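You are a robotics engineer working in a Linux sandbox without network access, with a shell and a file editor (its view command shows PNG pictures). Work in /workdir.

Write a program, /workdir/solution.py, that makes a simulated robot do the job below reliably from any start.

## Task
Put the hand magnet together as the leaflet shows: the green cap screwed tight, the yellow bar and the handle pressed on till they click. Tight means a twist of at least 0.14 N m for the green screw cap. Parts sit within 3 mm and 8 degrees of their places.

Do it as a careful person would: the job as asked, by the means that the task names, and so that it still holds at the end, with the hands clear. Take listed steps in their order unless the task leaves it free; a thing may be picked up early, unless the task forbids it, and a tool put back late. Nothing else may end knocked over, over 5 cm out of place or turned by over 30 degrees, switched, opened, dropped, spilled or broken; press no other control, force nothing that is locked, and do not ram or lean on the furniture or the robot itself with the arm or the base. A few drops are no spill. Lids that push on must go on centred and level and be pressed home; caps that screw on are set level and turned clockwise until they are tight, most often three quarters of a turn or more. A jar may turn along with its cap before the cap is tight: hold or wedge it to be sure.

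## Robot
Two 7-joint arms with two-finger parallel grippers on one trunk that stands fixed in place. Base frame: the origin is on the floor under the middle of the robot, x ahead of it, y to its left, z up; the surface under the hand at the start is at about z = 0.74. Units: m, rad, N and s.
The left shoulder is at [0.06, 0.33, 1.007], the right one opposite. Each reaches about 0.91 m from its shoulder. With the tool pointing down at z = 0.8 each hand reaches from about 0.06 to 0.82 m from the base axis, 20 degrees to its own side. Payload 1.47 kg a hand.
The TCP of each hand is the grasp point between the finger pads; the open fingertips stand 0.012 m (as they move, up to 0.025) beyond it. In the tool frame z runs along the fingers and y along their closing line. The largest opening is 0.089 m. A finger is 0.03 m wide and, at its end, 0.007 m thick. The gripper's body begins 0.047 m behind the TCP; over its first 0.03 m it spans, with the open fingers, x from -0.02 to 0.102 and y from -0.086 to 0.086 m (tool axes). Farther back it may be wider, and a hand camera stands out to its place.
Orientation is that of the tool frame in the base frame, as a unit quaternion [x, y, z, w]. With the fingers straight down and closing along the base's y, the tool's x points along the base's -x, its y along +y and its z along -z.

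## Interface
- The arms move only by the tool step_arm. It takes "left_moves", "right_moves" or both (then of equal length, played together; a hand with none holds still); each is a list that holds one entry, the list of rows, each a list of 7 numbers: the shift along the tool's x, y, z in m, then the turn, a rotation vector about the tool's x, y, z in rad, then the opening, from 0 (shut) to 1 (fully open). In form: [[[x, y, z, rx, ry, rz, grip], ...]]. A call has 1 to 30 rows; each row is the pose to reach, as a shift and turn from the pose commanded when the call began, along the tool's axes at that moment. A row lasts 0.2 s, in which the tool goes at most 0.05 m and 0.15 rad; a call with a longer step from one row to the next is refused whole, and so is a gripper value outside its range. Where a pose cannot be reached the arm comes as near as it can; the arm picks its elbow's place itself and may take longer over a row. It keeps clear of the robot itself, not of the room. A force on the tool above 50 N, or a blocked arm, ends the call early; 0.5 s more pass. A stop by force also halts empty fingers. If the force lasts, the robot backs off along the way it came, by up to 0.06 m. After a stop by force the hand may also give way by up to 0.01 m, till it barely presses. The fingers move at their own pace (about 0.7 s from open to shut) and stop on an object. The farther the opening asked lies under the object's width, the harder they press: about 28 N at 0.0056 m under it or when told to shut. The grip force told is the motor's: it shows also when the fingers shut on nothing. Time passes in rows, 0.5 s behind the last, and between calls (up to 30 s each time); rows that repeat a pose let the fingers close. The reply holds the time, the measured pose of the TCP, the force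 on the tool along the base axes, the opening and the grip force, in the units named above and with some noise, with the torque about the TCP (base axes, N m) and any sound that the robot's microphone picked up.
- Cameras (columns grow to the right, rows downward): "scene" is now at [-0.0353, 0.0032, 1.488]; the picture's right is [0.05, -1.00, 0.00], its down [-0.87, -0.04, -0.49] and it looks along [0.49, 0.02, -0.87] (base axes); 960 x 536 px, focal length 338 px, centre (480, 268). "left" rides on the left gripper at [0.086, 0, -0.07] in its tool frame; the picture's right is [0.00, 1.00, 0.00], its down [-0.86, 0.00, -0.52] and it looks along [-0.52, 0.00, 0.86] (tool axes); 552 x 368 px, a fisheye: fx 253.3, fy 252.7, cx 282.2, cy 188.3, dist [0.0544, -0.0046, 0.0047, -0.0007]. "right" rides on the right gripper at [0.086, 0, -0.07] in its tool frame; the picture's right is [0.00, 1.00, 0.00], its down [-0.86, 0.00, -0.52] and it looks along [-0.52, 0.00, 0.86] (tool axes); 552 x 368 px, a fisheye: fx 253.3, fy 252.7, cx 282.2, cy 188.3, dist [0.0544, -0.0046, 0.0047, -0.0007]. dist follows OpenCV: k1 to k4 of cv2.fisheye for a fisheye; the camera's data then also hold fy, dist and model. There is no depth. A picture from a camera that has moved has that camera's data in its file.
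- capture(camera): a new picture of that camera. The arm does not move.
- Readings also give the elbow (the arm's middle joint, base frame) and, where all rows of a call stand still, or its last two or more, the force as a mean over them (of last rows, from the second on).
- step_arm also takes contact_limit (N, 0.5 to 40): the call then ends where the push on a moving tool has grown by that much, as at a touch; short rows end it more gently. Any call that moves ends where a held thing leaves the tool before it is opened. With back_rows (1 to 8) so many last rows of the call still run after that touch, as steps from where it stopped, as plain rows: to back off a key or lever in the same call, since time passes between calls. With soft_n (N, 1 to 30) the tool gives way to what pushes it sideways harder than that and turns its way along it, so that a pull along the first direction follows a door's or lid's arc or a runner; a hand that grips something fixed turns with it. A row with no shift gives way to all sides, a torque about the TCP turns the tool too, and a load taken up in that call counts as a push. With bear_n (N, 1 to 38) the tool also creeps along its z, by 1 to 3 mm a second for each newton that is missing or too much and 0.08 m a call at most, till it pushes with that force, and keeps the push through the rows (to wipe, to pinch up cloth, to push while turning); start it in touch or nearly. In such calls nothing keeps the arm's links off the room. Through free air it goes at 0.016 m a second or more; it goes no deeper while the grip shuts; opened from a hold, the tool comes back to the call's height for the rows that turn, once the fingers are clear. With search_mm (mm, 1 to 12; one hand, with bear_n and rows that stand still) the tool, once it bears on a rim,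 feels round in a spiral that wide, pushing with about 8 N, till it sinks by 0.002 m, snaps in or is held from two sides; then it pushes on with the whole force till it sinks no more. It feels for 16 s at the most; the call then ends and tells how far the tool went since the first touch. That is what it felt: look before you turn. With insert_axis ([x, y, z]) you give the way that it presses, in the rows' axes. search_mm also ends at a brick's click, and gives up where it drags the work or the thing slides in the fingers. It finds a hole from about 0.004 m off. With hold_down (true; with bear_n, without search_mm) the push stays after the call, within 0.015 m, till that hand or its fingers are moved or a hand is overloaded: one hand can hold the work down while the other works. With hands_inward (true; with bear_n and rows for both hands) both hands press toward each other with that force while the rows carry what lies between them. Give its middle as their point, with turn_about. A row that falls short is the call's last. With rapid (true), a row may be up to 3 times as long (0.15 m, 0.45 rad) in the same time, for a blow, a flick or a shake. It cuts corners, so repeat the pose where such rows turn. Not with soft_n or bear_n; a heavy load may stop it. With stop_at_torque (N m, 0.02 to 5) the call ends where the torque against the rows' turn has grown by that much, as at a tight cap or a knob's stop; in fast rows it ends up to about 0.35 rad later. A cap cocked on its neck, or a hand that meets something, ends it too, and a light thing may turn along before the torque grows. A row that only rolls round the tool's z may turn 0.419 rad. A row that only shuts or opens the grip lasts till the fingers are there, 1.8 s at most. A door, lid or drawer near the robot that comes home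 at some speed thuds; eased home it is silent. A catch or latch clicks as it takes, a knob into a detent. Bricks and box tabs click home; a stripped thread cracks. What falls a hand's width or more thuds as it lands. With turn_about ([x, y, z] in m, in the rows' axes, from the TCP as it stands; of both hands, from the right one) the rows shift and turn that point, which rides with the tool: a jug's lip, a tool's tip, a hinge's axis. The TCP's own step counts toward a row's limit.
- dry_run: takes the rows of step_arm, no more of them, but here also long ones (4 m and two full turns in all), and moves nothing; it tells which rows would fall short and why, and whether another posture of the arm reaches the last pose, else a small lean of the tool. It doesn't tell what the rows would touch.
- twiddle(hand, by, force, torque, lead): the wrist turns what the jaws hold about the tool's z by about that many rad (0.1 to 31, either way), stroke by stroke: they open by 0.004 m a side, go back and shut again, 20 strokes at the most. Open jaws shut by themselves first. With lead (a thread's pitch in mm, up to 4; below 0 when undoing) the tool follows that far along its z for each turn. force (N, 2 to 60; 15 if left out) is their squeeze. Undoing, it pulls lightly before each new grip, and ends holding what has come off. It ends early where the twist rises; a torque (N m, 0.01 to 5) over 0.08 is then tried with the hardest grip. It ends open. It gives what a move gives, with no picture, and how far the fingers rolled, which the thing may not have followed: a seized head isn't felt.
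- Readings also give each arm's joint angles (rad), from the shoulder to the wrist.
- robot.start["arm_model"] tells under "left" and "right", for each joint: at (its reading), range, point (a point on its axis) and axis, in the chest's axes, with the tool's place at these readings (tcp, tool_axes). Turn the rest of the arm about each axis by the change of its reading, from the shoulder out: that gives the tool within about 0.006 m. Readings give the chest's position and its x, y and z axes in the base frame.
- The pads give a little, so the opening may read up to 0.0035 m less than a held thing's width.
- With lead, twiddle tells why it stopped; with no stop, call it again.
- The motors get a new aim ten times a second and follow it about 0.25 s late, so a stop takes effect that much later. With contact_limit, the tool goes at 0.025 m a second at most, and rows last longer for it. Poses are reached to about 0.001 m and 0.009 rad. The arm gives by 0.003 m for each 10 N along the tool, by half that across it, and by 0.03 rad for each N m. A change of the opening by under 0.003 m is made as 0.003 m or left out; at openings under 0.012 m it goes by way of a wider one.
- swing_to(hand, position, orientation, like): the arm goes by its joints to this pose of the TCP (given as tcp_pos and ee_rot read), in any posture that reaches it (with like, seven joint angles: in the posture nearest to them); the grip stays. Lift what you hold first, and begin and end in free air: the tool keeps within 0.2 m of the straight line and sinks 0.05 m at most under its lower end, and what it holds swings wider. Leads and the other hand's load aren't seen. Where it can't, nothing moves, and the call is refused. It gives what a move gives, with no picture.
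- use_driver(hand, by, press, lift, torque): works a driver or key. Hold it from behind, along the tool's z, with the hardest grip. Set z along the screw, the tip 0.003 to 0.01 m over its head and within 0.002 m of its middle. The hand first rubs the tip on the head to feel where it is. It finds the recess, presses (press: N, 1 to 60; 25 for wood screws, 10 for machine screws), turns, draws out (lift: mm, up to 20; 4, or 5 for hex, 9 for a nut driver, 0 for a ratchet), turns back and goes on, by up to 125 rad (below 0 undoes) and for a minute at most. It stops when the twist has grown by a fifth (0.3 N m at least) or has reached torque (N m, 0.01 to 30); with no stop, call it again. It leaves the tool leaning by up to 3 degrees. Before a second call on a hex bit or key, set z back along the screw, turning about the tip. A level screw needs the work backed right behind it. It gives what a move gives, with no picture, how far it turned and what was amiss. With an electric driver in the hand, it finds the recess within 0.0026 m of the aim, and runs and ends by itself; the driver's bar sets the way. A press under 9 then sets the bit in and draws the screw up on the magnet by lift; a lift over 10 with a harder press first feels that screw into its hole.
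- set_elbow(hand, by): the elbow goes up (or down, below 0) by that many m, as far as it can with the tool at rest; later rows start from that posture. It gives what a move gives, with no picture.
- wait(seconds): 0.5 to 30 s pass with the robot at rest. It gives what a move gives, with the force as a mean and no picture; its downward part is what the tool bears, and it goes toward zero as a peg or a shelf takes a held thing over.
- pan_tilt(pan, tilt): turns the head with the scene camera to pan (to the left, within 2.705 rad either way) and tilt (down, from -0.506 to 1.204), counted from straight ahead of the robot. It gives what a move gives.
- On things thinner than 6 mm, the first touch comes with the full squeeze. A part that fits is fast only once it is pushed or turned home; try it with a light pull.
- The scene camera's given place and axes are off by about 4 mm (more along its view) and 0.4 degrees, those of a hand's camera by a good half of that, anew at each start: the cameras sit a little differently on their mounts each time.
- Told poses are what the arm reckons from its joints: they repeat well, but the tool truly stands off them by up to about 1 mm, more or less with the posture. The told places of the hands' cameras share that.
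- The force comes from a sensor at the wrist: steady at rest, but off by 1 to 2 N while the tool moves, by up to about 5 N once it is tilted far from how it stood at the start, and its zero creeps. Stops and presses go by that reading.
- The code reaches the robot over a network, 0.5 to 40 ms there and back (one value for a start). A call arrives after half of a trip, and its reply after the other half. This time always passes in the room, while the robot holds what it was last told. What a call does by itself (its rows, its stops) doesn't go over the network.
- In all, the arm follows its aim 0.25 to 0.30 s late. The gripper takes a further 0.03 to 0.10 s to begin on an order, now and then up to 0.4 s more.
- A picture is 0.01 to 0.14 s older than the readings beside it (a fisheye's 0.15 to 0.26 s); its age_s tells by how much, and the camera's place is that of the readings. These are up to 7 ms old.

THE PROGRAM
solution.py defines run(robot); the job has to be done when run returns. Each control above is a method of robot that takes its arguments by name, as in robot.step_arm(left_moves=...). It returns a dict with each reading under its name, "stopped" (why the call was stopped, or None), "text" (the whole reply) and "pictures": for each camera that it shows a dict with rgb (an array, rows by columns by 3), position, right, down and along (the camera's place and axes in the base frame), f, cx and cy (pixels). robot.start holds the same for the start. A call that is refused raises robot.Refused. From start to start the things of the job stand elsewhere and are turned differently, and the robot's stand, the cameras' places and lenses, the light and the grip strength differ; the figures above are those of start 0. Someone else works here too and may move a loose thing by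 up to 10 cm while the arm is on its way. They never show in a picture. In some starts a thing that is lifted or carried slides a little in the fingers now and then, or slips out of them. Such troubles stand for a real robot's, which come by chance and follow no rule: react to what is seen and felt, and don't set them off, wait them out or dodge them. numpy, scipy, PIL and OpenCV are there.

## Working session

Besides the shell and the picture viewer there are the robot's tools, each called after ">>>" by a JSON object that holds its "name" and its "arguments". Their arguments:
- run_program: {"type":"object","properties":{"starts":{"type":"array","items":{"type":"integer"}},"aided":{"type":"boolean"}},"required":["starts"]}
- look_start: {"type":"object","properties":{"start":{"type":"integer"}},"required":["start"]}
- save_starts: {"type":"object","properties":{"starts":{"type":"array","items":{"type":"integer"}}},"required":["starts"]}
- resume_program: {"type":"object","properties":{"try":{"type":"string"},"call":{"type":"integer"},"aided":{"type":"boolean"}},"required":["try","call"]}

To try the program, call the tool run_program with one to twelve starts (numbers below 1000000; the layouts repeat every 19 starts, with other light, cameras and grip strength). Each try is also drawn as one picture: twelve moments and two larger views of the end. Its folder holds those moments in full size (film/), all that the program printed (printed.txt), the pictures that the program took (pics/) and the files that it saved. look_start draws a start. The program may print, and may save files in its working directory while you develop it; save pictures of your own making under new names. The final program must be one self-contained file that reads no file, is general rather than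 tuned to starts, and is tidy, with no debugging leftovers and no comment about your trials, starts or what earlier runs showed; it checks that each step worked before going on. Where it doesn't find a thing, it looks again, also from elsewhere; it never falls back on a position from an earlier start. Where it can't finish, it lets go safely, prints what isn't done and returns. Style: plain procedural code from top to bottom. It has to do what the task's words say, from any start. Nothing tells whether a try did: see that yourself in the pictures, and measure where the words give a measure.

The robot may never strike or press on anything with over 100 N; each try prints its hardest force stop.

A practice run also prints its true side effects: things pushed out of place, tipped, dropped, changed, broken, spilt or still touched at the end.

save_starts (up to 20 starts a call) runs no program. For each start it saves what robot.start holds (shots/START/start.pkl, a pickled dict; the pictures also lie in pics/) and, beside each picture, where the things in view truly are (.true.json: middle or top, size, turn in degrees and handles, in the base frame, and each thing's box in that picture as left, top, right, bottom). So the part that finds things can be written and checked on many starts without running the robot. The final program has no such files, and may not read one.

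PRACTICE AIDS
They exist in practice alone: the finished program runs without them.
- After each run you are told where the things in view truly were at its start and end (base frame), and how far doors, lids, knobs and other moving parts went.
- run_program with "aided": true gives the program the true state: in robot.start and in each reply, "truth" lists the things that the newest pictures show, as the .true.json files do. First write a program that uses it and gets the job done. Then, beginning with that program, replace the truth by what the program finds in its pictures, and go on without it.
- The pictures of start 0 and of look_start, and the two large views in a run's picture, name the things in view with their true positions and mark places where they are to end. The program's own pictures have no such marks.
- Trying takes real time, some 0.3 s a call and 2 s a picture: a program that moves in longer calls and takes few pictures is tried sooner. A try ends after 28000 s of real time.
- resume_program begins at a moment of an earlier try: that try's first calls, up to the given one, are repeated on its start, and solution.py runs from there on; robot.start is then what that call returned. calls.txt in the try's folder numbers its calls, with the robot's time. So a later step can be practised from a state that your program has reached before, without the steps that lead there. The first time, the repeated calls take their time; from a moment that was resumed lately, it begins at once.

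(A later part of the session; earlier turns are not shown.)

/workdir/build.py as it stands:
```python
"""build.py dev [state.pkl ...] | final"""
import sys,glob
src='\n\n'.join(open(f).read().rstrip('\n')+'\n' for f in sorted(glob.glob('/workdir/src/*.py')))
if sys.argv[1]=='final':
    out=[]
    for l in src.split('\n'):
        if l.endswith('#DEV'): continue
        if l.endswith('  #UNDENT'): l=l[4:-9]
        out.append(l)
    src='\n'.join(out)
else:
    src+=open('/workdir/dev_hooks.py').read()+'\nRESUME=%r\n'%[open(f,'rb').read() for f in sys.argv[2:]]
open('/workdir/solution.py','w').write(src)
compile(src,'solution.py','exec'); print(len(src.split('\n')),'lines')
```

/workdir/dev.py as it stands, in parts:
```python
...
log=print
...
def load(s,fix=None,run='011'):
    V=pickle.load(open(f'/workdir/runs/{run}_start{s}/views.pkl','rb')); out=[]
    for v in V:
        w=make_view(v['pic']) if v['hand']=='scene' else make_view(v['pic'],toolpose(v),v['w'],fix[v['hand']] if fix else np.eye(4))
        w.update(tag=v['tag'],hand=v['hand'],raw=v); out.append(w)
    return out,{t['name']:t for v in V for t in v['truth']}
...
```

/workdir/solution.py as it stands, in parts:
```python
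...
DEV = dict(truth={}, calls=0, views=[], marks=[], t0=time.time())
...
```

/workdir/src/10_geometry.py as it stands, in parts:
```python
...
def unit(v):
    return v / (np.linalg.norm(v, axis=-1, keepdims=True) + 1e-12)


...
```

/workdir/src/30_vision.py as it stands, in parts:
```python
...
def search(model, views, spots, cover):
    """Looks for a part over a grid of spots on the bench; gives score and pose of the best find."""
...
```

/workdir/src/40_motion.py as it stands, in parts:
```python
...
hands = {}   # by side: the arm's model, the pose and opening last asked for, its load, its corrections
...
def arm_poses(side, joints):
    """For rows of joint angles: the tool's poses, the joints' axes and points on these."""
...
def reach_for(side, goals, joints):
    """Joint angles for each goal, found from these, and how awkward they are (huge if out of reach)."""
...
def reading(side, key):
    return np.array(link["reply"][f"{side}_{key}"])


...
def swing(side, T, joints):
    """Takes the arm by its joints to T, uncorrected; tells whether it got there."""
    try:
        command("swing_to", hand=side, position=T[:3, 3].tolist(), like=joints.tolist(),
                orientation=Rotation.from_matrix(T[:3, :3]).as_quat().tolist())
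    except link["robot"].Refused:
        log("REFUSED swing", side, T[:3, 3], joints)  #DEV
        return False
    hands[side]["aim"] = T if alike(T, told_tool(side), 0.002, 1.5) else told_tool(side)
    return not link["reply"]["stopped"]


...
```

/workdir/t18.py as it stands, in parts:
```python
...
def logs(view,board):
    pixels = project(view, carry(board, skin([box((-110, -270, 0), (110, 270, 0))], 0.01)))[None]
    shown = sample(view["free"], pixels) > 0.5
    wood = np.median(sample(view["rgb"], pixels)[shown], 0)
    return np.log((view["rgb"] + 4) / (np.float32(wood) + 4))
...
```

```bash
cd /workdir; grep -h -B6 -A2 REFUSED runs/016_start2[0-2]/log.txt | grep -v "^  view" | cut -c1-250 | head -70
```

```text
    #260 460s step_arm left {'contact_limit': 4} [ 358.9 -123.5  775. ] F [0.1, -0.4, 0.1] T [0.08, 0.02, 0.01] w 0.0568 0.1   
there 0.67 bar [ 366.4 -125.4  757.6] tilt 90.0 yaw -109.1 ERR [3.4 1.6 0.6] true tilt 90 yaw -109.0
    #263 462s step_arm left  [ 358.9 -123.5  775.1] F [0.0, -0.5, 0.0] T [0.08, 0.01, 0.0] w 0.0568 0.1   
    #264 464s step_arm left  [ 358.9 -123.5  775.2] F [0.1, -0.4, 0.0] T [0.08, 0.02, 0.01] w 0.042 28.1   
    #265 466s step_arm left  [ 357.8 -122.9  914.8] F [0.5, -0.2, -0.4] T [0.04, 0.08, -0.01] w 0.042 27.4   
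REFUSED swing left [0.48 0.06 0.95] [ 1.09  0.91 -0.14  1.31 -0.99  2.09  2.34]
    #266 472s swing_to left  [399.9 -30.  914.6] F [0.6, -0.3, 0.1] T [0.04, 0.09, 0.0] w 0.042 27.4   [ 0.8  0.1 -0.   2.  -0.   1.   2.1]
    #267 473s step_arm left  [399.9 -30.5 805.5] F [0.1, 0.0, -0.2] T [0.01, 0.03, 0.0] w 0.042 27.9   
--
    #338 598s step_arm right {'contact_limit': 4} [487.9 -30.4 776.6] F [0.0, 0.1, -0.2] T [0.02, -0.03, 0.01] w 0.0336 0.1   
there 0.60 handle [504.2 -74.7 769.2] tilt 102.9 yaw -170.6 ERR [1.2 2.3 0.2] true tilt 103 yaw -171.0
    #341 600s step_arm right  [487.6 -30.6 776.4] F [0.0, -0.1, 0.0] T [0.04, -0.03, 0.02] w 0.0336 0.0   
    #342 602s step_arm right  [487.6 -30.6 776.4] F [-0.3, -0.2, 0.1] T [0.03, -0.08, 0.02] w 0.018 27.9   
    #343 603s step_arm right  [487.5 -31.3 926.8] F [-0.2, -0.5, -0.2] T [0.11, -0.04, 0.02] w 0.018 27.5   
REFUSED swing right [0.47 0.08 1.  ] [ 0.88  0.14  0.05  2.48 -2.73  1.26  1.36]
    #344 611s swing_to right  [382.5 265.3 927.4] F [0.1, -0.2, 0.0] T [0.05, -0.01, 0.01] w 0.018 28.2   [ 1.1  0.8  0.   1.  -0.1  1.3  2.5]
    #345 612s step_arm right  [382.9 265.6 805.9] F [-0.1, -0.1, -0.1] T [0.05, -0.04, 0.01] w 0.018 28.2   
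--
    #369 667s step_arm right {'contact_limit': 4} [381.4 273.1 776.5] F [-0.2, -0.1, 0.1] T [0.06, -0.06, 0.01] w 0.0336 0.0   
there 0.63 handle [426.7 282.2 769.1] tilt 102.9 yaw -80.6 ERR [-2.3  1.2  0.1] true tilt 103 yaw -81.0
    #372 669s step_arm right  [381.3 273.1 776.5] F [-0.2, 0.1, 0.2] T [0.02, -0.06, 0.02] w 0.0336 0.1   
    #373 670s step_arm right  [381.3 273.1 776.5] F [-0.3, -0.1, 0.3] T [0.04, -0.06, 0.01] w 0.018 28.0   
    #374 672s step_arm right  [381.9 273.1 926.8] F [-0.1, -0.4, 0.1] T [0.09, -0.02, 0.01] w 0.018 28.0   
REFUSED swing right [0.48 0.07 1.  ] [ 0.86  0.13  0.05  2.49 -2.76  1.26  1.37]
    #375 676s swing_to right  [408.9 -27.3 926.9] F [-0.2, 0.3, -0.5] T [-0.03, -0.06, 0.01] w 0.018 27.7   [0.7 0.  0.  2.2 0.1 1.  0.5]
    #376 678s step_arm right  [408.7 -27.7 805.1] F [-0.4, 0.2, -0.4] T [0.0, -0.1, 0.01] w 0.018 27.3   
--
    #330 548s step_arm left {'contact_limit': 4} [412.7 -36.5 775.6] F [-0.4, -0.2, 0.3] T [0.02, -0.06, -0.01] w 0.0326 0.1   
there 0.69 handle [367.9 -50.5 769.4] tilt 102.8 yaw 107.0 ERR [ 0.9 -1.5  0.4] true tilt 103 yaw 107.0
    #333 550s step_arm left  [412.8 -36.5 775.8] F [-0.4, -0.3, 0.3] T [0.04, -0.06, -0.01] w 0.0326 0.0   
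    #334 551s step_arm left  [412.8 -36.5 775.7] F [-0.5, -0.3, 0.2] T [0.05, -0.08, -0.01] w 0.0179 27.7   
    #335 554s step_arm left  [412.5 -36.6 954.9] F [-0.2, -0.1, -0.7] T [0.02, -0.05, -0.01] w 0.0179 28.8   
REFUSED swing left [0.43 0.09 1.03] [ 0.52 -0.43 -0.14  2.94  2.7   1.15 -1.37]
    #336 556s swing_to left  [364.6 -25.1 925. ] F [-0.2, 0.3, -0.3] T [-0.05, -0.04, -0.01] w 0.0179 27.9   [ 0.7  0.1  0.2  2.1 -0.   1.   1.2]
    #337 558s step_arm left  [365.6 -25.1 804.2] F [0.4, -0.2, -0.3] T [0.0, 0.03, -0.01] w 0.0179 28.2   
--
    #287 504s step_arm right {'contact_limit': 4} [ 459.  -271.4  771.5] F [0.3, 0.1, 0.0] T [-0.02, 0.03, 0.02] w 0.0329 0.0   
there 0.58 handle [ 449.3 -217.9  764.8] tilt 107.6 yaw 9.2 ERR [-1.7  2.1  0.8] true tilt 108 yaw 10.0
    #290 506s step_arm right  [ 458.9 -272.3  771.3] F [0.2, 0.0, 0.0] T [0.01, 0.04, 0.02] w 0.0329 0.0   
    #291 507s step_arm right  [ 459.  -272.3  771.3] F [0.4, 0.1, 0.0] T [-0.03, 0.05, 0.02] w 0.0178 27.9   
    #292 509s step_arm right  [ 458.6 -273.3  930.8] F [-0.1, 0.4, -0.3] T [-0.07, 0.0, 0.01] w 0.0178 28.6   
REFUSED swing right [0.43 0.01 1.  ] [ 0.56 -0.19  0.    2.69  2.56  1.01 -1.23]
    #293 514s swing_to right  [293.9 133.1 932.1] F [0.5, -0.2, -0.5] T [0.03, 0.09, 0.02] w 0.0178 27.9   [ 1.   0.1  0.2  2.1 -0.4  0.9 -0.3]
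    #294 516s step_arm right  [293.5 133.6 811.4] F [0.4, -0.2, 0.0] T [0.03, 0.09, 0.03] w 0.0178 28.4   
```

```bash
cd /workdir; sed -n '/===== bar/,$p' runs/016_start26/log.txt | grep -v "^  view" | cut -c1-250 | head -90; grep -i -m5 "refus" runs/016_start26/calls.txt; python -c "
import pickle
s=pickle.load(open('shots/0/start.pkl','rb')); print(s['arm_model']['left']['range'])"
```

```text
===== bar after call 212 real 619s
PLAN bar left merit 9.8 pick lean 0 place lean 90 cam up 0.00 heading -999 open 0.036 depth 6.1 aside 0.0 hold 0.010 low 0.871 [ 0.97  0.42  0.11  1.96 -0.07  0.76  1.38] None
    #213 370s step_arm right  [490.4 -20.4 908. ] F [0.3, -0.1, -0.8] T [0.0, 0.04, -0.01] w 0.0672 0.0   
    #214 372s swing_to right  [ 221.8 -549.4 1019.3] F [-0.2, 0.0, -0.9] T [-0.02, -0.04, -0.01] w 0.0672 0.1   [-0.5 -0.8 -0.3  2.5 -0.2  1.4 -2.3]
    #215 374s step_arm left  [ 220.7  549.4 1019.5] F [0.0, 0.0, -0.6] T [0.0, 0.0, 0.0] w 0.0355 0.0   
    #216 379s swing_to left  [ 314.5 -141.4  912.7] F [0.1, -0.2, -0.5] T [0.01, 0.01, 0.0] w 0.0355 0.0   [ 0.9  0.3  0.1  1.9 -0.   1.   1.4]
    #217 380s step_arm left  [ 315.1 -141.5  810.9] F [0.0, -0.6, -0.3] T [0.07, 0.0, 0.0] w 0.0355 0.0   
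neighbour handle 0.39
there 0.57 bar [ 313.7 -142.3  747.6] tilt 90.1 yaw -164.8 ERR [-1.3 -0.3 -0.4] true tilt 90 yaw -165.0
    #220 385s step_arm left {'contact_limit': 4} [ 316.2 -143.   766.6] F [0.0, -0.1, -0.5] T [0.01, 0.01, 0.01] w 0.0355 0.0   
neighbour handle 0.35
there 0.54 bar [ 313.5 -143.5  748. ] tilt 90.2 yaw -166.0 ERR [-1.5 -1.5  0. ] true tilt 90 yaw -165.0
    #223 387s step_arm left  [ 316.1 -143.   766.7] F [0.1, -0.1, -0.3] T [0.01, 0.01, 0.01] w 0.0355 0.1   
    #224 388s step_arm left  [ 316.1 -143.   766.7] F [0.2, -0.1, -0.4] T [0.0, 0.03, 0.01] w 0.0196 27.8   
    #225 390s step_arm left  [ 316.5 -142.5  915.6] F [0.2, -0.1, -0.5] T [0.0, 0.03, 0.01] w 0.0196 28.1   
    #226 394s swing_to left  [401.4 180.1 915.9] F [-0.3, -0.5, -0.6] T [0.08, -0.03, 0.0] w 0.0196 28.1   [ 0.4 -0.3 -0.   2.5 -0.   0.9 -0.9]
    #227 395s step_arm left  [401.8 179.8 805.6] F [0.0, -0.1, -0.3] T [0.01, 0.0, 0.0] w 0.0196 27.9   
    #228 399s step_arm left {'contact_limit': 3} [401.5 179.8 775.9] F [0.2, -0.3, 0.4] T [0.07, 0.02, 0.02] w 0.0196 27.9   
    #229 400s step_arm left  [401.4 179.5 775.8] F [0.0, -0.3, -0.2] T [0.05, 0.01, 0.0] w 0.0352 0.0   
    #230 401s step_arm left  [401.2 179.6 820.5] F [-0.1, -0.4, -0.5] T [0.07, 0.0, 0.01] w 0.0352 0.0   
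    #231 402s step_arm left  [401.4 179.4 820.8] F [0.0, -0.3, -0.4] T [0.04, 0.01, 0.01] w 0.0204 0.0   
    #232 404s step_arm left  [401.1 179.8 913.1] F [0.2, -0.6, -0.3] T [0.09, 0.03, 0.0] w 0.0204 0.0   
    #233 408s swing_to left  [392.  177.1 929.3] F [0.1, -0.2, -0.2] T [0.02, 0.02, 0.0] w 0.0204 0.1   [ 0.4 -0.3  0.   2.5  0.   1.   2.3]
    #236 413s step_arm left  [391.9 177.2 928.9] F [0.0, -0.4, -0.5] T [0.05, 0.0, 0.01] w 0.0204 0.1   
    #239 417s step_arm left  [391.2 176.9 928.5] F [0.0, -0.5, -0.5] T [0.07, 0.01, 0.0] w 0.0204 0.0   
    #242 421s step_arm left  [392.1 177.3 929.4] F [0.1, -0.5, -0.5] T [0.07, 0.02, 0.0] w 0.0204 0.1   
search 0.58 bar [401.  179.7 756.8] tilt 90.0 yaw 103.8 ERR [ 0.  -1.3 -0.2] true tilt 90 yaw 104.0
PLAN bar left merit 14.1 pick lean 0 place lean 90 cam up 1.00 heading 360 open 0.057 depth 5.9 aside 0.0 hold 0.015 low 0.846 [ 0.43 -0.04 -0.02  2.57 -0.    0.61  0.65] [ 0.16  0.5   0.06  2.18  1.74  1.46 -2.7 ]
    #245 428s step_arm left  [391.9 177.3 929.2] F [0.1, -0.5, -0.5] T [0.07, 0.02, 0.01] w 0.0571 0.0   
    #246 432s swing_to left  [407.8 181.1 910.7] F [-0.2, -0.2, -0.4] T [0.02, -0.02, 0.01] w 0.0571 0.1   [ 0.5 -0.2 -0.1  2.5 -0.   0.9  0.7]
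    #247 433s step_arm left  [407.8 181.6 819.8] F [0.0, -0.7, -0.3] T [0.08, 0.01, 0.01] w 0.0571 0.0   
there 0.65 bar [399.7 179.5 756.8] tilt 90.0 yaw 104.0 ERR [-1.3 -1.5 -0.2] true tilt 90 yaw 104.0
    #250 438s step_arm left {'contact_limit': 4} [407.  181.6 775. ] F [0.1, -0.5, -0.2] T [0.08, 0.02, 0.01] w 0.0571 0.1   
there 0.63 bar [400.3 179.7 757.4] tilt 90.1 yaw 104.3 ERR [-0.7 -1.3  0.4] true tilt 90 yaw 104.0
    #253 440s step_arm left  [407.1 181.6 775.2] F [0.0, -0.4, -0.2] T [0.07, 0.01, 0.02] w 0.0571 0.1   
    #254 442s step_arm left  [407.1 181.6 775.2] F [0.1, -0.5, -0.2] T [0.09, 0.02, 0.01] w 0.042 27.6   
    #255 443s step_arm left  [406.6 181.8 915.5] F [-0.2, -0.6, -0.9] T [0.09, -0.03, 0.0] w 0.042 27.8   
REFUSED swing left [ 0.49 -0.    0.95] [ 0.19  0.37  0.03  2.22  1.75  1.45 -2.6 ]
REFUSED swing left [ 0.52 -0.22  0.91] [ 0.87  0.99  0.02  0.71 -0.01  1.43 -0.44]
    #256 445s step_arm left  [406.8 181.5 915.3] F [-0.3, -0.4, -0.6] T [0.06, -0.04, 0.0] w 0.0569 0.1 thud  
    #257 447s step_arm left  [406.5 181.7 960.5] F [-0.1, -0.6, -0.7] T [0.08, -0.02, 0.01] w 0.0569 0.0   
    #258 451s swing_to left  [ 222.5  551.2 1020.6] F [0.0, -0.7, -0.5] T [0.1, -0.01, 0.01] w 0.0569 0.1   [-0.5 -0.8 -0.3  2.5 -0.2  1.4 -2.3]
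    #259 452s step_arm right  [ 223.1 -549.5 1020.3] F [0.2, -0.2, -0.8] T [0.0, 0.02, -0.01] w 0.0196 0.0   
    #260 454s swing_to right  [ 517.5 -206.8  929.6] F [0.2, -0.2, -0.2] T [0.0, 0.03, 0.0] w 0.0196 0.0   [ 0.2  0.1  0.1  2.1 -0.   1.  -2.3]
    #263 458s step_arm right  [ 517.6 -207.3  930.1] F [-0.1, -0.1, -0.7] T [0.0, -0.01, -0.01] w 0.0196 0.0   
    #266 463s step_arm right  [ 517.8 -207.6  930. ] F [0.0, -0.4, -0.4] T [0.02, -0.01, 0.0] w 0.0196 0.0   
    #269 467s step_arm right  [ 518.1 -207.5  929.9] F [0.5, -0.4, -0.7] T [0.02, 0.07, -0.01] w 0.0196 0.1   
search 0.54 bar [426.1 175.4 759.6] tilt 180.0 yaw 98.1 ERR [-0.9 -1.6  0.6] true tilt 180 yaw 100.0
PLAN bar left merit 8.8 pick lean 0 place lean 180 cam up -0.00 heading -999 open 0.057 depth 3.7 aside -0.0 hold 0.015 low 0.904 [ 0.42  0.02 -0.02  2.5   0.    0.62  0.54] None
    #272 478s swing_to right  [ 223.2 -549.9 1021. ] F [0.3, -0.1, -0.5] T [-0.01, 0.03, -0.01] w 0.0196 0.1   [-0.5 -0.8 -0.3  2.5 -0.2  1.4 -2.3]
    #273 482s swing_to left  [427.6 175.1 910.6] F [-0.3, -0.4, -0.6] T [0.06, -0.05, 0.0] w 0.0569 0.1   [ 0.4 -0.2  0.   2.4  0.   0.9  0.5]
    #274 483s step_arm left  [427.9 175.2 819.2] F [-0.2, -0.6, -0.1] T [0.09, -0.03, 0.01] w 0.0569 0.1   
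there 0.41 bar [426.  176.1 759.7] tilt 180.0 yaw 99.9 ERR [-1.  -0.9  0.7] true tilt 180 yaw 100.0
    #277 488s step_arm left {'contact_limit': 4} [428.1 176.  774.7] F [-0.4, -0.4, -0.2] T [0.07, -0.05, 0.0] w 0.0569 0.1   
there 0.56 bar [426.3 176.2 760.3] tilt 179.9 yaw 100.3 ERR [-0.7 -0.8  1.3] true tilt 180 yaw 100.0
    #280 490s step_arm left  [428.1 176.  774.8] F [-0.4, -0.5, -0.2] T [0.07, -0.05, 0.0] w 0.0569 0.0   
    #281 492s step_arm left  [428.1 176.  774.9] F [-0.5, -0.5, -0.2] T [0.07, -0.08, 0.01] w 0.042 28.3   
    #282 494s step_arm left  [427.5 176.  914.2] F [-0.1, -0.7, -0.3] T [0.11, -0.04, 0.0] w 0.042 27.8   
REFUSED swing left [ 0.52 -0.22  0.91] [ 0.87  1.03  0.01  0.65 -0.01  1.46 -0.51]
    #283 495s step_arm left  [427.7 175.9 913.4] F [-0.3, -0.7, -0.2] T [0.1, -0.03, 0.0] w 0.0569 0.0 thud  
    #284 496s step_arm left  [427.4 175.9 958.8] F [-0.1, -0.6, -0.5] T [0.09, -0.02, 0.01] w 0.0569 0.0   
    #285 500s swing_to left  [ 222.7  550.2 1020.3] F [0.0, -0.7, -0.3] T [0.1, 0.02, 0.01] w 0.0569 0.0   [-0.5 -0.8 -0.3  2.5 -0.2  1.4 -2.3]
    #286 503s swing_to right  [ 521.9 -219.7  930.2] F [0.3, 0.0, -0.9] T [-0.02, 0.03, 0.0] w 0.0196 0.1   [ 0.2  0.1  0.1  2.1 -0.   1.  -2.4]
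    #289 507s step_arm right  [ 522.1 -219.7  930.3] F [0.4, -0.4, -0.5] T [0.03, 0.04, -0.01] w 0.0196 0.1   
    #292 512s step_arm right  [ 521.6 -219.8  930.2] F [0.6, -0.3, -0.5] T [0.02, 0.08, -0.01] w 0.0196 0.1   
    #295 516s step_arm right  [ 521.6 -219.9  930.3] F [0.4, -0.6, -0.7] T [0.07, 0.06, -0.01] w 0.0196 0.1   
search 0.62 bar [426.3 165.  758. ] tilt 8.4 yaw 95.2 ERR [  0.3 -10.   -1. ] true tilt 180 yaw 101.0
PLAN bar left merit 17.1 pick lean 8 place lean 0 cam up -0.00 heading 90 open 0.057 depth 8.1 aside 8.0 hold 0.015 low 0.846 [ 0.4  -0.04 -0.03  2.58  0.25  0.55  0.25] [ 0.66  0.31  0.04  1.81 -0.01  1.03  0.7 ]
    #298 527s swing_to right  [ 223.4 -551.2 1020.6] F [0.4, -0.4, -0.7] T [0.04, 0.05, 0.0] w 0.0196 0.1   [-0.5 -0.8 -0.3  2.5 -0.2  1.4 -2.3]
    #299 531s swing_to left  [420.  173.3 915.4] F [-0.2, -0.6, -0.6] T [0.07, -0.03, 0.01] w 0.0569 0.0   [ 0.4 -0.2 -0.   2.5  0.2  0.9  0.3]
    #300 532s step_arm left  [419.7 173.5 822. ] F [-0.1, -0.6, -0.7] T [0.07, -0.02, 0.02] w 0.0569 0.1   
there 0.24 bar [429.2 158.1 757.9] tilt 8.4 yaw 100.9 ERR [  3.2 -16.9  -1.1] true tilt 180 yaw 101.0
    #303 535s step_arm left  [419.7 173.9 822.9] F [-0.2, -0.6, -0.4] T [0.08, -0.02, 0.01] w 0.0199 0.1   
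    #304 536s step_arm left  [419.2 174.  917.4] F [-0.3, -0.7, -0.3] T [0.09, -0.04, 0.01] w 0.0199 0.2   
    #305 539s swing_to left  [428.4 164.8 929.7] F [-0.6, -0.4, -0.6] T [0.07, -0.1, 0.0] w 0.0199 0.0   [ 0.4 -0.2  0.   2.3  0.   1.   2.3]
    #308 544s step_arm left  [428.1 164.7 929.9] F [0.2, -0.2, -0.2] T [0.01, 0.02, 0.02] w 0.0199 0.1   
    #311 548s step_arm left  [428.3 165.1 930.1] F [-0.2, -0.4, -0.5] T [0.07, -0.03, 0.01] w 0.0199 0.0   
    #314 552s step_arm left  [428.  164.7 930.2] F [0.1, -1.0, -0.1] T [0.15, 0.02, 0.01] w 0.0199 0.0   
search 0.60 bar [425.7 174.1 758.8] tilt 180.0 yaw 100.0 ERR [-0.3 -0.9 -0.2] true tilt 180 yaw 101.0
PLAN bar left merit 8.4 pick lean 0 place lean 180 cam up -0.00 heading -999 open 0.057 depth 2.9 aside 0.0 hold 0.015 low 0.904 [ 0.43  0.02 -0.02  2.5   0.    0.63  0.58] None
    #317 557s step_arm left  [428.  164.8 930.1] F [0.0, -0.8, -0.4] T [0.11, 0.0, 0.02] w 0.0569 0.0   
    #318 561s swing_to left  [427.  174.7 910.6] F [0.0, -0.7, -0.3] T [0.1, 0.0, 0.01] w 0.0569 0.0   [ 0.5 -0.2 -0.1  2.4 -0.   0.9  0.6]
    #319 563s step_arm left  [426.3 175.2 819.4] F [0.0, -0.6, -0.4] T [0.08, 0.0, 0.01] w 0.0569 0.1   
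there 0.56 bar [424.8 174.2 759.1] tilt 180.0 yaw 100.9 ERR [-1.2 -0.8  0.1] true tilt 180 yaw 101.0
    #322 567s step_arm left {'contact_limit': 4} [427.  174.4 774.8] F [-0.1, -0.5, -0.4] T [0.09, -0.03, 0.01] w 0.0569 0.2   
there 0.52 bar [425.2 174.3 759.9] tilt 179.9 yaw 100.8 ERR [-0.8 -0.7  0.9] true tilt 180 yaw 101.0
    #325 569s step_arm left  [427.  174.4 775. ] F [-0.2, -0.5, -0.2] T [0.09, -0.03, 0.01] w 0.0569 0.0   
    #326 571s step_arm left  [427.  174.4 775. ] F [0.0, -0.5, -0.2] T [0.08, -0.02, 0.02] w 0.042 28.2   
    #327 573s step_arm left  [426.7 174.3 914. ] F [0.0, -0.6, -0.5] T [0.09, 0.0, 0.02] w 0.042 27.9   
REFUSED swing left [ 0.52 -0.22  0.91] [ 0.87  1.11  0.01  0.49 -0.01  1.54 -0.5 ]
[[-3.05433, 3.05433], [-2.02458, 2.05949], [-3.05433, 3.05433], [-0.05236, 3.15905], [-3.05433, 3.05433], [-1.65806, 3.10669], [-3.05433, 3.05433]]
```

```bash
cd /workdir; export OMP_NUM_THREADS=1; cat > t19.py <<'E'
from dev import *
import re
st=pickle.load(open('runs/016_start26/state_bar.pkl','rb')); hands.update(st['hands'])
def arr(s): return np.array([float(x) for x in s.split()])
for f in sorted(glob.glob('runs/016_start*/log.txt')):
    last={}
    for l in open(f):
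        m=re.search(r'swing_to (\w+) .*\[([^\]]*)\]\s*$',l)
        ref=l.startswith('REFUSED')
        if ref: m=re.search(r'swing (\w+) .*\[([^\]]*)\]\s*$',l)
        t=re.search(r'#\d+ \d+s \w+ (\w+) (?:\{[^}]*\})? *\[([^\]]*)\]',l)
        if m:
            side=m[1]; q=arr(m[2])
            if side in last and side+'p' in last:
                T0=arm_poses(side,last[side][None])[0]; T0[0,:3,3]=last[side+'p']
                q0=reach_for(side,T0,last[side][None])[0][0]
                P=arm_poses(side,np.linspace(q0,q,30))[0][:,:3,3]
                d=unit(P[-1]-P[0]); off=np.linalg.norm(np.cross(P-P[0],d),axis=1).max(); sink=min(P[0,2],P[-1,2])-P[:,2].min()
                if ref or off>.12 or sink>.03: print(f[9:16],'REF' if ref else 'ok ',side,'off %.3f sink %.3f'%(off,sink),q0,q)
            if not ref: last[side]=q
        if t: last[t[1]+'p']=arr(t[2])/1e3
E
python t19.py | sort -k2,2 | awk '$2=="REF" || n++<40'
```

```text
start20 REF left off 0.068 sink 0.048 [ 0.9   0.25  0.1   1.89 -0.06  0.95 -2.5 ] [ 1.09  0.91 -0.14  1.31 -0.99  2.09  2.34]
start20 REF right off 0.077 sink 0.011 [ 1.04  0.8   0.07  1.01 -0.05  1.29  2.5 ] [ 0.86  0.13  0.05  2.49 -2.76  1.26  1.37]
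start20 REF right off 0.103 sink 0.013 [ 0.62  0.24  0.02  1.84 -0.09  1.11 -2.67] [ 0.88  0.14  0.05  2.48 -2.73  1.26  1.36]
start21 REF left off 0.109 sink 0.011 [ 0.74  0.11  0.07  1.95 -0.01  1.04  2.72] [ 0.52 -0.43 -0.14  2.94  2.7   1.15 -1.37]
start22 REF right off 0.032 sink 0.002 [ 0.15 -0.24 -0.13  2.44  0.33  0.87  2.87] [ 0.56 -0.19  0.    2.69  2.56  1.01 -1.23]
start24 REF right off 0.079 sink 0.033 [ 1.05  0.65  0.08  1.26 -0.09  1.29  0.72] [ 0.26  0.26  0.01  2.38  1.8   1.44 -2.65]
start24 REF right off 0.079 sink 0.033 [ 1.05  0.65  0.08  1.27 -0.09  1.28  0.72] [ 0.26  0.26  0.01  2.38  1.81  1.44 -2.65]
start24 REF right off 0.079 sink 0.033 [ 1.05  0.66  0.08  1.26 -0.09  1.28  0.72] [ 0.26  0.26  0.01  2.38  1.81  1.44 -2.65]
start24 REF right off 0.103 sink 0.042 [0.59 0.02 0.03 2.18 0.01 0.9  1.81] [ 0.26  0.26  0.01  2.38  1.81  1.44 -2.65]
start24 REF right off 0.103 sink 0.042 [0.59 0.03 0.03 2.18 0.01 0.89 1.81] [ 0.26  0.26  0.01  2.38  1.81  1.44 -2.65]
start26 REF left off 0.075 sink 0.000 [ 0.42 -0.2  -0.03  2.4   0.02  1.    0.68] [ 0.87  0.99  0.02  0.71 -0.01  1.43 -0.44]
start26 REF left off 0.078 sink 0.000 [ 0.42 -0.2  -0.02  2.42 -0.01  0.87  0.5 ] [ 0.87  1.03  0.01  0.65 -0.01  1.46 -0.51]
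start26 REF left off 0.086 sink 0.000 [ 0.42 -0.2  -0.03  2.42  0.02  0.88  0.58] [ 0.87  1.11  0.01  0.49 -0.01  1.54 -0.5 ]
start26 REF left off 0.089 sink 0.028 [ 0.42 -0.2  -0.03  2.4   0.02  1.    0.68] [ 0.19  0.37  0.03  2.22  1.75  1.45 -2.6 ]
start26 REF left off 0.094 sink 0.000 [ 0.31 -0.22 -0.06  2.45  0.01  0.88 -0.96] [ 0.87  1.01  0.01  0.66 -0.01  1.45 -2.01]
start26 REF left off 0.113 sink 0.000 [ 0.31 -0.22 -0.06  2.45  0.01  0.87 -1.06] [ 0.87  1.2   0.01  0.32 -0.02  1.62 -2.05]
start19 ok  left off 0.082 sink 0.038 [-0.07  0.2  -0.1   2.43  1.44  1.63 -2.64] [ 0.5  0.   0.1  2.2  0.   1.  -0. ]
start19 ok  left off 0.129 sink 0.001 [ 0.4  -0.92 -0.02  2.97  2.5   0.73 -1.07] [ 0.5 -0.1  0.1  1.9  0.   1.3 -0. ]
start19 ok  left off 0.174 sink 0.000 [-0.51 -0.8  -0.33  2.51 -0.22  1.39 -2.22] [ 0.8  0.2  0.1  2.  -0.   1.  -0.1]
start19 ok  left off 0.206 sink 0.000 [-0.52 -0.8  -0.33  2.52 -0.22  1.38 -2.33] [ 0.9  0.2  0.2  2.  -0.   1.   2.8]
start19 ok  right off 0.178 sink 0.000 [0.75 0.31 0.07 1.8  0.01 0.99 0.02] [-0.5 -0.8 -0.3  2.5 -0.2  1.4 -2.3]
start19 ok  right off 0.181 sink 0.000 [ 0.76  0.4   0.06  1.68  0.01  1.12 -2.28] [-0.5 -0.8 -0.3  2.5 -0.2  1.4 -2.2]
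start19 ok  right off 0.244 sink 0.000 [-0.52 -0.8  -0.33  2.52 -0.22  1.38 -2.23] [ 1.   0.4  0.2  1.7 -0.1  1.1  1.3]
start20 ok  left off 0.035 sink 0.036 [ 1.16  0.89 -0.16  1.15 -1.04  2.19  2.13] [ 0.5  0.1 -0.   1.9 -0.   1.1 -0. ]
start20 ok  left off 0.156 sink 0.000 [ 0.75  0.12  0.07  2.08 -0.01  0.9   2.13] [-0.5 -0.8 -0.3  2.5 -0.2  1.4 -2.3]
start20 ok  left off 0.159 sink 0.000 [-0.52 -0.81 -0.33  2.52 -0.22  1.38 -2.33] [ 0.7  0.1  0.1  2.1 -0.   0.9  2.1]
start20 ok  right off 0.123 sink 0.000 [ 0.65 -0.08  0.05  2.25 -0.01  0.93 -2.39] [-0.5 -0.8 -0.3  2.5 -0.2  1.4 -2.3]
start20 ok  right off 0.126 sink 0.000 [-0.51 -0.79 -0.33  2.51 -0.22  1.38 -2.23] [ 0.6 -0.1  0.1  2.2  0.   1.  -2.4]
start20 ok  right off 0.128 sink 0.000 [0.63 0.06 0.04 2.09 0.09 1.06 0.48] [-0.5 -0.8 -0.3  2.5 -0.2  1.4 -2.3]
start20 ok  right off 0.136 sink 0.000 [-0.52 -0.8  -0.33  2.51 -0.22  1.38 -2.33] [0.5 0.  0.2 2.2 0.  0.9 0.5]
start20 ok  right off 0.147 sink 0.000 [-0.52 -0.8  -0.33  2.52 -0.22  1.38 -2.34] [ 0.6  0.2  0.1  1.9 -0.1  1.1 -2.6]
start20 ok  right off 0.148 sink 0.019 [ 0.66 -0.01  0.05  2.19  0.    0.92  0.51] [ 0.8  0.1  0.1  2.5 -2.8  1.3  1.4]
start20 ok  right off 0.178 sink 0.000 [ 0.7   0.38  0.05  1.54  0.02  1.18 -1.35] [-0.5 -0.8 -0.3  2.5 -0.2  1.4 -2.3]
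start20 ok  right off 0.180 sink 0.020 [ 0.91  0.13  0.04  2.65 -2.76  1.47  1.45] [ 0.7  0.4  0.1  1.4 -0.   1.3  0. ]
start20 ok  right off 0.259 sink 0.000 [0.89 0.7  0.09 1.35 0.1  0.95 2.49] [-0.5 -0.8 -0.3  2.5 -0.2  1.4 -2.2]
start20 ok  right off 0.279 sink 0.000 [ 1.07  0.75  0.06  1.1  -0.14  1.26  2.53] [-0.5 -0.8 -0.3  2.5 -0.2  1.4 -2.3]
start20 ok  right off 0.299 sink 0.000 [-0.52 -0.8  -0.33  2.51 -0.22  1.39 -2.33] [ 1.1  0.8  0.   1.  -0.   1.3  2.5]
start21 ok  left off 0.124 sink 0.002 [ 0.39 -0.89 -0.04  2.96  2.46  0.77 -1.03] [ 0.5 -0.1  0.1  1.9  0.   1.3 -0. ]
start21 ok  left off 0.134 sink 0.000 [-0.52 -0.8  -0.33  2.52 -0.22  1.38 -2.33] [ 0.6  0.2  0.   2.  -0.   1.  -0.7]
start21 ok  right off 0.178 sink 0.000 [ 0.75  0.32  0.07  1.82  0.02  0.97 -2.29] [-0.5 -0.8 -0.3  2.5 -0.2  1.4 -2.2]
start21 ok  right off 0.178 sink 0.000 [0.75 0.31 0.07 1.8  0.01 0.99 0.02] [-0.5 -0.8 -0.3  2.5 -0.2  1.4 -2.3]
start21 ok  right off 0.181 sink 0.000 [-0.52 -0.81 -0.33  2.52 -0.22  1.39 -2.23] [ 0.9 -0.1  0.2  2.3  0.   0.9 -0.1]
start22 ok  left off 0.133 sink 0.000 [ 0.63  0.09  0.04  2.12 -0.01  0.89  2.28] [-0.5 -0.8 -0.3  2.5 -0.2  1.4 -2.3]
start22 ok  left off 0.133 sink 0.000 [ 0.63  0.14  0.04  2.    0.    1.06 -0.03] [-0.5 -0.8 -0.3  2.5 -0.2  1.4 -2.3]
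start22 ok  left off 0.145 sink 0.000 [-0.51 -0.79 -0.33  2.51 -0.22  1.38 -2.33] [ 0.7 -0.1  0.2  2.3  0.   1.   2.3]
start22 ok  right off 0.066 sink 0.031 [ 0.25  0.12 -0.04  2.43  1.59  1.24 -2.45] [ 0.7  0.2  0.1  1.9 -0.   1.  -0. ]
start22 ok  right off 0.123 sink 0.000 [-0.51 -0.78 -0.32  2.51 -0.21  1.38 -2.32] [ 0.7 -0.2  0.1  2.4  0.2  1.2  0.4]
start22 ok  right off 0.146 sink 0.000 [-0.51 -0.78 -0.33  2.51 -0.21  1.37 -2.32] [ 0.6  0.2  0.1  2.  -0.   1.  -0.9]
start22 ok  right off 0.149 sink 0.036 [ 0.41 -0.04 -0.04  2.83  2.39  1.51 -1.33] [ 0.7  0.2  0.1  1.8 -0.   1.2  0. ]
start22 ok  right off 0.152 sink 0.000 [ 0.7   0.21  0.05  1.73  0.01  1.26 -1.75] [-0.5 -0.8 -0.3  2.5 -0.2  1.4 -2.3]
start22 ok  right off 0.156 sink 0.000 [ 0.7   0.19  0.06  1.95  0.01  0.95 -0.05] [-0.5 -0.8 -0.3  2.5 -0.2  1.4 -2.3]
start22 ok  right off 0.203 sink 0.000 [-0.52 -0.77 -0.33  2.5  -0.21  1.37 -2.33] [ 0.9  0.2  0.2  2.  -0.1  1.  -0.6]
start22 ok  right off 0.211 sink 0.000 [ 1.09  0.12  0.15  2.03 -0.39  0.95 -0.28] [-0.5 -0.8 -0.3  2.5 -0.2  1.4 -2.3]
start23 ok  left off 0.137 sink 0.000 [-0.51 -0.79 -0.33  2.51 -0.22  1.39 -2.32] [ 0.6  0.1  0.2  2.  -0.2  1.2 -2.7]
start23 ok  left off 0.146 sink 0.000 [ 0.55  0.4   0.01  1.64 -0.    1.16  0.06] [-0.5 -0.8 -0.3  2.5 -0.2  1.4 -2.3]
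start23 ok  right off 0.131 sink 0.000 [-0.51 -0.79 -0.32  2.52 -0.22  1.37 -2.32] [ 0.5  0.3  0.   1.9 -0.   1.   0.1]
```

```bash
cd /workdir; export OMP_NUM_THREADS=1; python - <<'E'
p='src/40_motion.py'; s=open(p).read()
s=s.replace('''        log("REFUSED swing", side, T[:3, 3], joints)  #DEV''','''        log("REFUSED swing", side, T[:3, 3], joints, reading(side, "joint angles"), traceback.format_exc().splitlines()[-1])  #DEV''')
open(p,'w').write(s)
E
python build.py dev runs/016_start21/state_handle.pkl runs/016_start26/state_bar.pkl
cat >> solution.py <<'E'
_log=log
def log(*a):
    _log(*a)
    if a and a[0]=='REFUSED swing':
        DEV['ref']=DEV.get('ref',0)+1
        print(*a)
        if DEV['ref']>=2 or 'bar' in fitted: raise SystemError
E
```

```text
1398 lines
```

>>> {"name": "resume_program", "arguments": {"try": "016_start26", "call": 212, "aided": true}}

```text
start 26: the program crashed; ended at 444 s after 45 calls; force stops 0; side effects: hm bar is still touched; picture: runs/017_start26/film.png
truly, at the start (base frame, m): brass pull rod middle [0.377, 0.006, 0.801], turned 180.0 degrees; ring magnet middle [0.375, 0.096, 0.755], turned 58.0 degrees; buffer ring middle [0.409, -0.054, 0.753], turned 78.0 degrees; return spring middle [0.367, 0.186, 0.765], turned 156.0 degrees; green screw cap middle [0.52, -0.14, 0.757], turned -90.0 degrees; yellow release bar middle [0.315, -0.142, 0.748], turned -165.0 degrees; bow handle middle [0.434, -0.127, 0.769], turned 124.0 degrees; magnet can middle [0.49, -0.02, 0.782], turned -90.0 degrees; magnet work board middle [0.46, -0.02, 0.754], turned -90.0 degrees; hand magnet leaflet middle [0.788, -0.005, 0.873], turned -72.0 degrees
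truly, at the end (base frame, m): brass pull rod middle [0.492, -0.02, 0.807], turned 167.0 degrees; green screw cap middle [0.492, -0.019, 0.811], turned 165.0 degrees; yellow release bar middle [0.401, 0.178, 0.897], turned 105.0 degrees; bow handle middle [0.435, -0.127, 0.769], turned 125.0 degrees; magnet can middle [0.492, -0.019, 0.782], turned -92.0 degrees; magnet work board middle [0.461, -0.019, 0.754], turned -90.0 degrees; hand magnet leaflet middle [0.788, -0.005, 0.873], turned -72.0 degrees
.93  0.68] Refused: it found no way there; nothing moved
REFUSED swing left [ 0.52 -0.22  0.91] [ 0.87  1.    0.02  0.7  -0.01  1.44 -0.44] [ 0.45 -0.24 -0.04  2.45 -0.02  0.93  0.68] Refused: it found no way there; nothing moved
Traceback (most recent call last):
  File "solution.py", line 625, in swing
    command("swing_to", hand=side, position=T[:3, 3].tolist(), like=joints.tolist(),
    ~~~~~~~^^^^^^^^^^^^^^^^^^^^^^^^^^^^^^^^^^^^^^^^^^^^^^^^^^^^^^^^^^^^^^^^^^^^^^^^^
  File "solution.py", line 574, in command
    link["reply"] = getattr(link["robot"], name)(**arguments)
                    ~~~~~~~~~~~~~~~~~~~~~~~~~~~~^^^^^^^^^^^^^
Refused: it found no way there; nothing moved

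During handling of the above exception, another exception occurred:

Traceback (most recent call last):
  File "solution.py", line 1389, in run
    _run(robot)
    ~~~~^^^^^^^
  File "solution.py", line 1302, in run
    assemble()
    ~~~~~~~~^^
  File "solution.py", line 1290, in assemble
    side = put_on(name)
  File "solution.py", line 1270, in put_on
    elif deliver(name, plan):
         ~~~~~~~^^^^^^^^^^^^
  File "solution.py", line 1250, in deliver
    lay_aside(name, plan)
    ~~~~~~~~~^^^^^^^^^^^^
  File "solution.py", line 1028, in lay_aside
    if travel(side, nudged(lay @ plan["grasp"], 0.03 * Z)):
       ~~~~~~^^^^^^^^^^^^^^^^^^^^^^^^^^^^^^^^^^^^^^^^^^^^^
  File "solution.py", line 654, in travel
    if not swing(side, T, joints):
           ~~~~~^^^^^^^^^^^^^^^^^
  File "solution.py", line 628, in swing
    log("REFUSED swing", side, T[:3, 3], joints, reading(side, "joint angles"), traceback.format_exc().splitlines()[-1])  #DEV
    ~~~^^^^^^^^^^^^^^^^^^^^^^^^^^^^^^^^^^^^^^^^^^^^^^^^^^^^^^^^^^^^^^^^^^^^^^^^^^^^^^^^^^^^^^^^^^^^^^^^^^^^^^^^^^^^^^^^^
  File "solution.py", line 1404, in log
    if DEV['ref']>=2 or 'bar' in fitted: raise SystemError
                                         ^^^^^^^^^^^^^^^^^
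SystemError
```

```bash
cd /workdir; export OMP_NUM_THREADS=1
for s in 21 23 27 25; do echo "-- $s"; sed -n '/===== spring/,/===== cap/p' runs/016_start$s/log.txt | grep "view\|spring" | grep -v "^    #" | cut -c1-150 | head -11; done
```

```text
-- 21
===== spring after call 112 real 271s
PLAN spring left merit 15.1 pick lean 0 place lean 0 cam up -0.00 heading 225 open 0.031 depth 12.0 aside -8.0 hold 0.024 low 0.804 [ 0.63  0.3   0.04
  view 20 left drift [ 1.5   0.88 -0.37] [0.06 0.18 0.08] board 0.66 n 200
there 0.72 spring [457.4  24.1 766.1] tilt 0.1 yaw -126.3 ERR [1.4 0.1 1.1] true tilt 0 yaw -22.0
  view 21 left drift [ 1.62  0.67 -0.31] [-0.03  0.1   0.04] board 0.68 n 131
there 0.63 spring [457.5  24.  766.2] tilt 0.1 yaw -126.3 ERR [ 1.5 -0.   1.2] true tilt 0 yaw -22.0
  view 22 left drift [ 1.25  0.6  -0.82] [0.1  0.14 0.01] board 0.68 n 357
in hand spring [0.51 0.6 ] [0.1 0.  0.2][-0.  -0.1 -0. ] [-3.5  0.2  4.5][0.1 0.8 0. ]
held spring [440.9  83.7 892.2] tilt 0.7 yaw -134.3 ERR [ 0.9  3.7 -3.8] true tilt 1 yaw -30.0
  view 23 left drift [ 1.    0.56 -0.74] [ 0.09  0.14 -0.01] board 0.68 n 366
in hand spring [0.5  0.59] [-0.1 -0.  -0. ][-0.  -0.2  0. ] [-3.8  0.1  4.3][0.  0.2 0. ]
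-- 23
===== spring after call 116 real 260s
PLAN spring right merit 16.0 pick lean 0 place lean 0 cam up -0.00 heading 105 open 0.031 depth 12.0 aside 0.0 hold 0.024 low 0.804 [ 0.53  0.37  0.01
  view 21 right drift [-1.85 -1.08  0.68] [-0.06  0.03  0.05] board 0.71 n 335
there 0.59 spring [518.  -59.2 765.4] tilt 0.0 yaw 132.6 ERR [-1.  -0.2  0.4] true tilt 0 yaw 54.0
  view 22 right drift [-2.2  -0.81  0.52] [-0.12  0.12  0.06] board 0.70 n 247
there 0.58 spring [518.7 -58.8 765.5] tilt 0.0 yaw 132.6 ERR [-0.3  0.2  0.5] true tilt 0 yaw 54.0
  view 23 right drift [-1.4  -0.93  0.31] [-0.15  0.15  0.08] board 0.79 n 766
in hand spring [0.4 0.6] [0.1 0.  0.2][-0.   0.9  0. ] [-6.9  0.4  5.8][-0.4 -3.5 -0. ]
held spring [532.2  29.6 892.3] tilt 3.5 yaw 105.1 ERR [-6.8 -0.4 -5.7] true tilt 0 yaw 27.0
  view 24 right drift [-1.29 -1.04  0.46] [-0.14  0.06  0.04] board 0.78 n 763
in hand spring [0.43 0.56] [-0.1  0.   0.1][-0.   0.3  0. ] [-3.   0.4  2.3][-0.2 -8.   0. ]
-- 27
===== spring after call 112 real 262s
PLAN spring left merit 16.1 pick lean 0 place lean 0 cam up -0.00 heading 240 open 0.031 depth 12.0 aside 0.0 hold 0.024 low 0.804 [ 0.38 -0.15 -0.03 
  view 20 left drift [0.44 0.57 0.65] [-0.17  0.17 -0.03] board 0.69 n 138
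there 0.56 spring [394.2 208.6 768.4] tilt 0.1 yaw -158.2 ERR [ 1.2 -1.4  3.4] true tilt 0 yaw 180.0
  view 21 left drift [0.29 0.68 0.82] [-0.14  0.11 -0.04] board 0.69 n 103
there 0.59 spring [394.5 208.8 768. ] tilt 0.1 yaw -158.2 ERR [ 1.5 -1.2  3. ] true tilt 0 yaw 180.0
  view 22 left drift [0.61 0.82 0.49] [-0.2   0.03  0.05] board 0.75 n 610
in hand spring [0.36 0.66] [-0.  -0.   0.1][ 0.  -0.2  0. ] [-7.8  1.3  7.3][ 0.4  3.  -0. ]
held spring [483.2 -22.9 889.4] tilt 2.9 yaw -120.0 ERR [-3.8 -1.9 -5.6] true tilt 1 yaw -142.0
  view 23 left drift [0.57 0.83 0.64] [-0.21  0.05  0.07] board 0.77 n 739
in hand spring [0.46 0.64] [-0.6  0.1 -0.3][-0.  -1.1  0. ] [-1.5  1.1  0.4][-0.2 -1.1  0. ]
-- 25
===== spring after call 110 real 254s
PLAN spring left merit 16.0 pick lean 0 place lean 0 cam up -0.00 heading 195 open 0.031 depth 12.0 aside -0.0 hold 0.024 low 0.804 [ 0.49  0.39 -0.  
  view 20 left drift [1.07 1.12 0.26] [-0.16  0.16 -0.03] board 0.79 n 350
there 0.53 spring [535.1  80.2 766.2] tilt 0.1 yaw -167.2 ERR [1.1 0.2 1.2] true tilt 0 yaw -98.0
  view 21 left drift [0.93 0.88 0.19] [-0.11  0.13 -0.03] board 0.80 n 268
there 0.57 spring [535.7  79.8 766.5] tilt 0.1 yaw -167.2 ERR [ 1.7 -0.2  1.5] true tilt 0 yaw -98.0
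  view 22 left drift [0.8  0.82 0.14] [-0.15  0.07 -0.07] board 0.73 n 543
in hand spring [0.5  0.48] [-0.2  0.1  0.2][-0. -2.  0.] [-1.7  0.5  0.8][-0.1 -0.1 -0. ]
held spring [539.8 -69.9 897. ] tilt 1.9 yaw -165.1 ERR [1.8 0.1 1. ] true tilt 0 yaw -96.0
thread spring 0.0 0.0 foot 0.8268 low 0.8040
  view 23 left drift [ 0.88 -0.34  0.22] [ 0.03  0.22 -0.06] board 0.75 n 541
```

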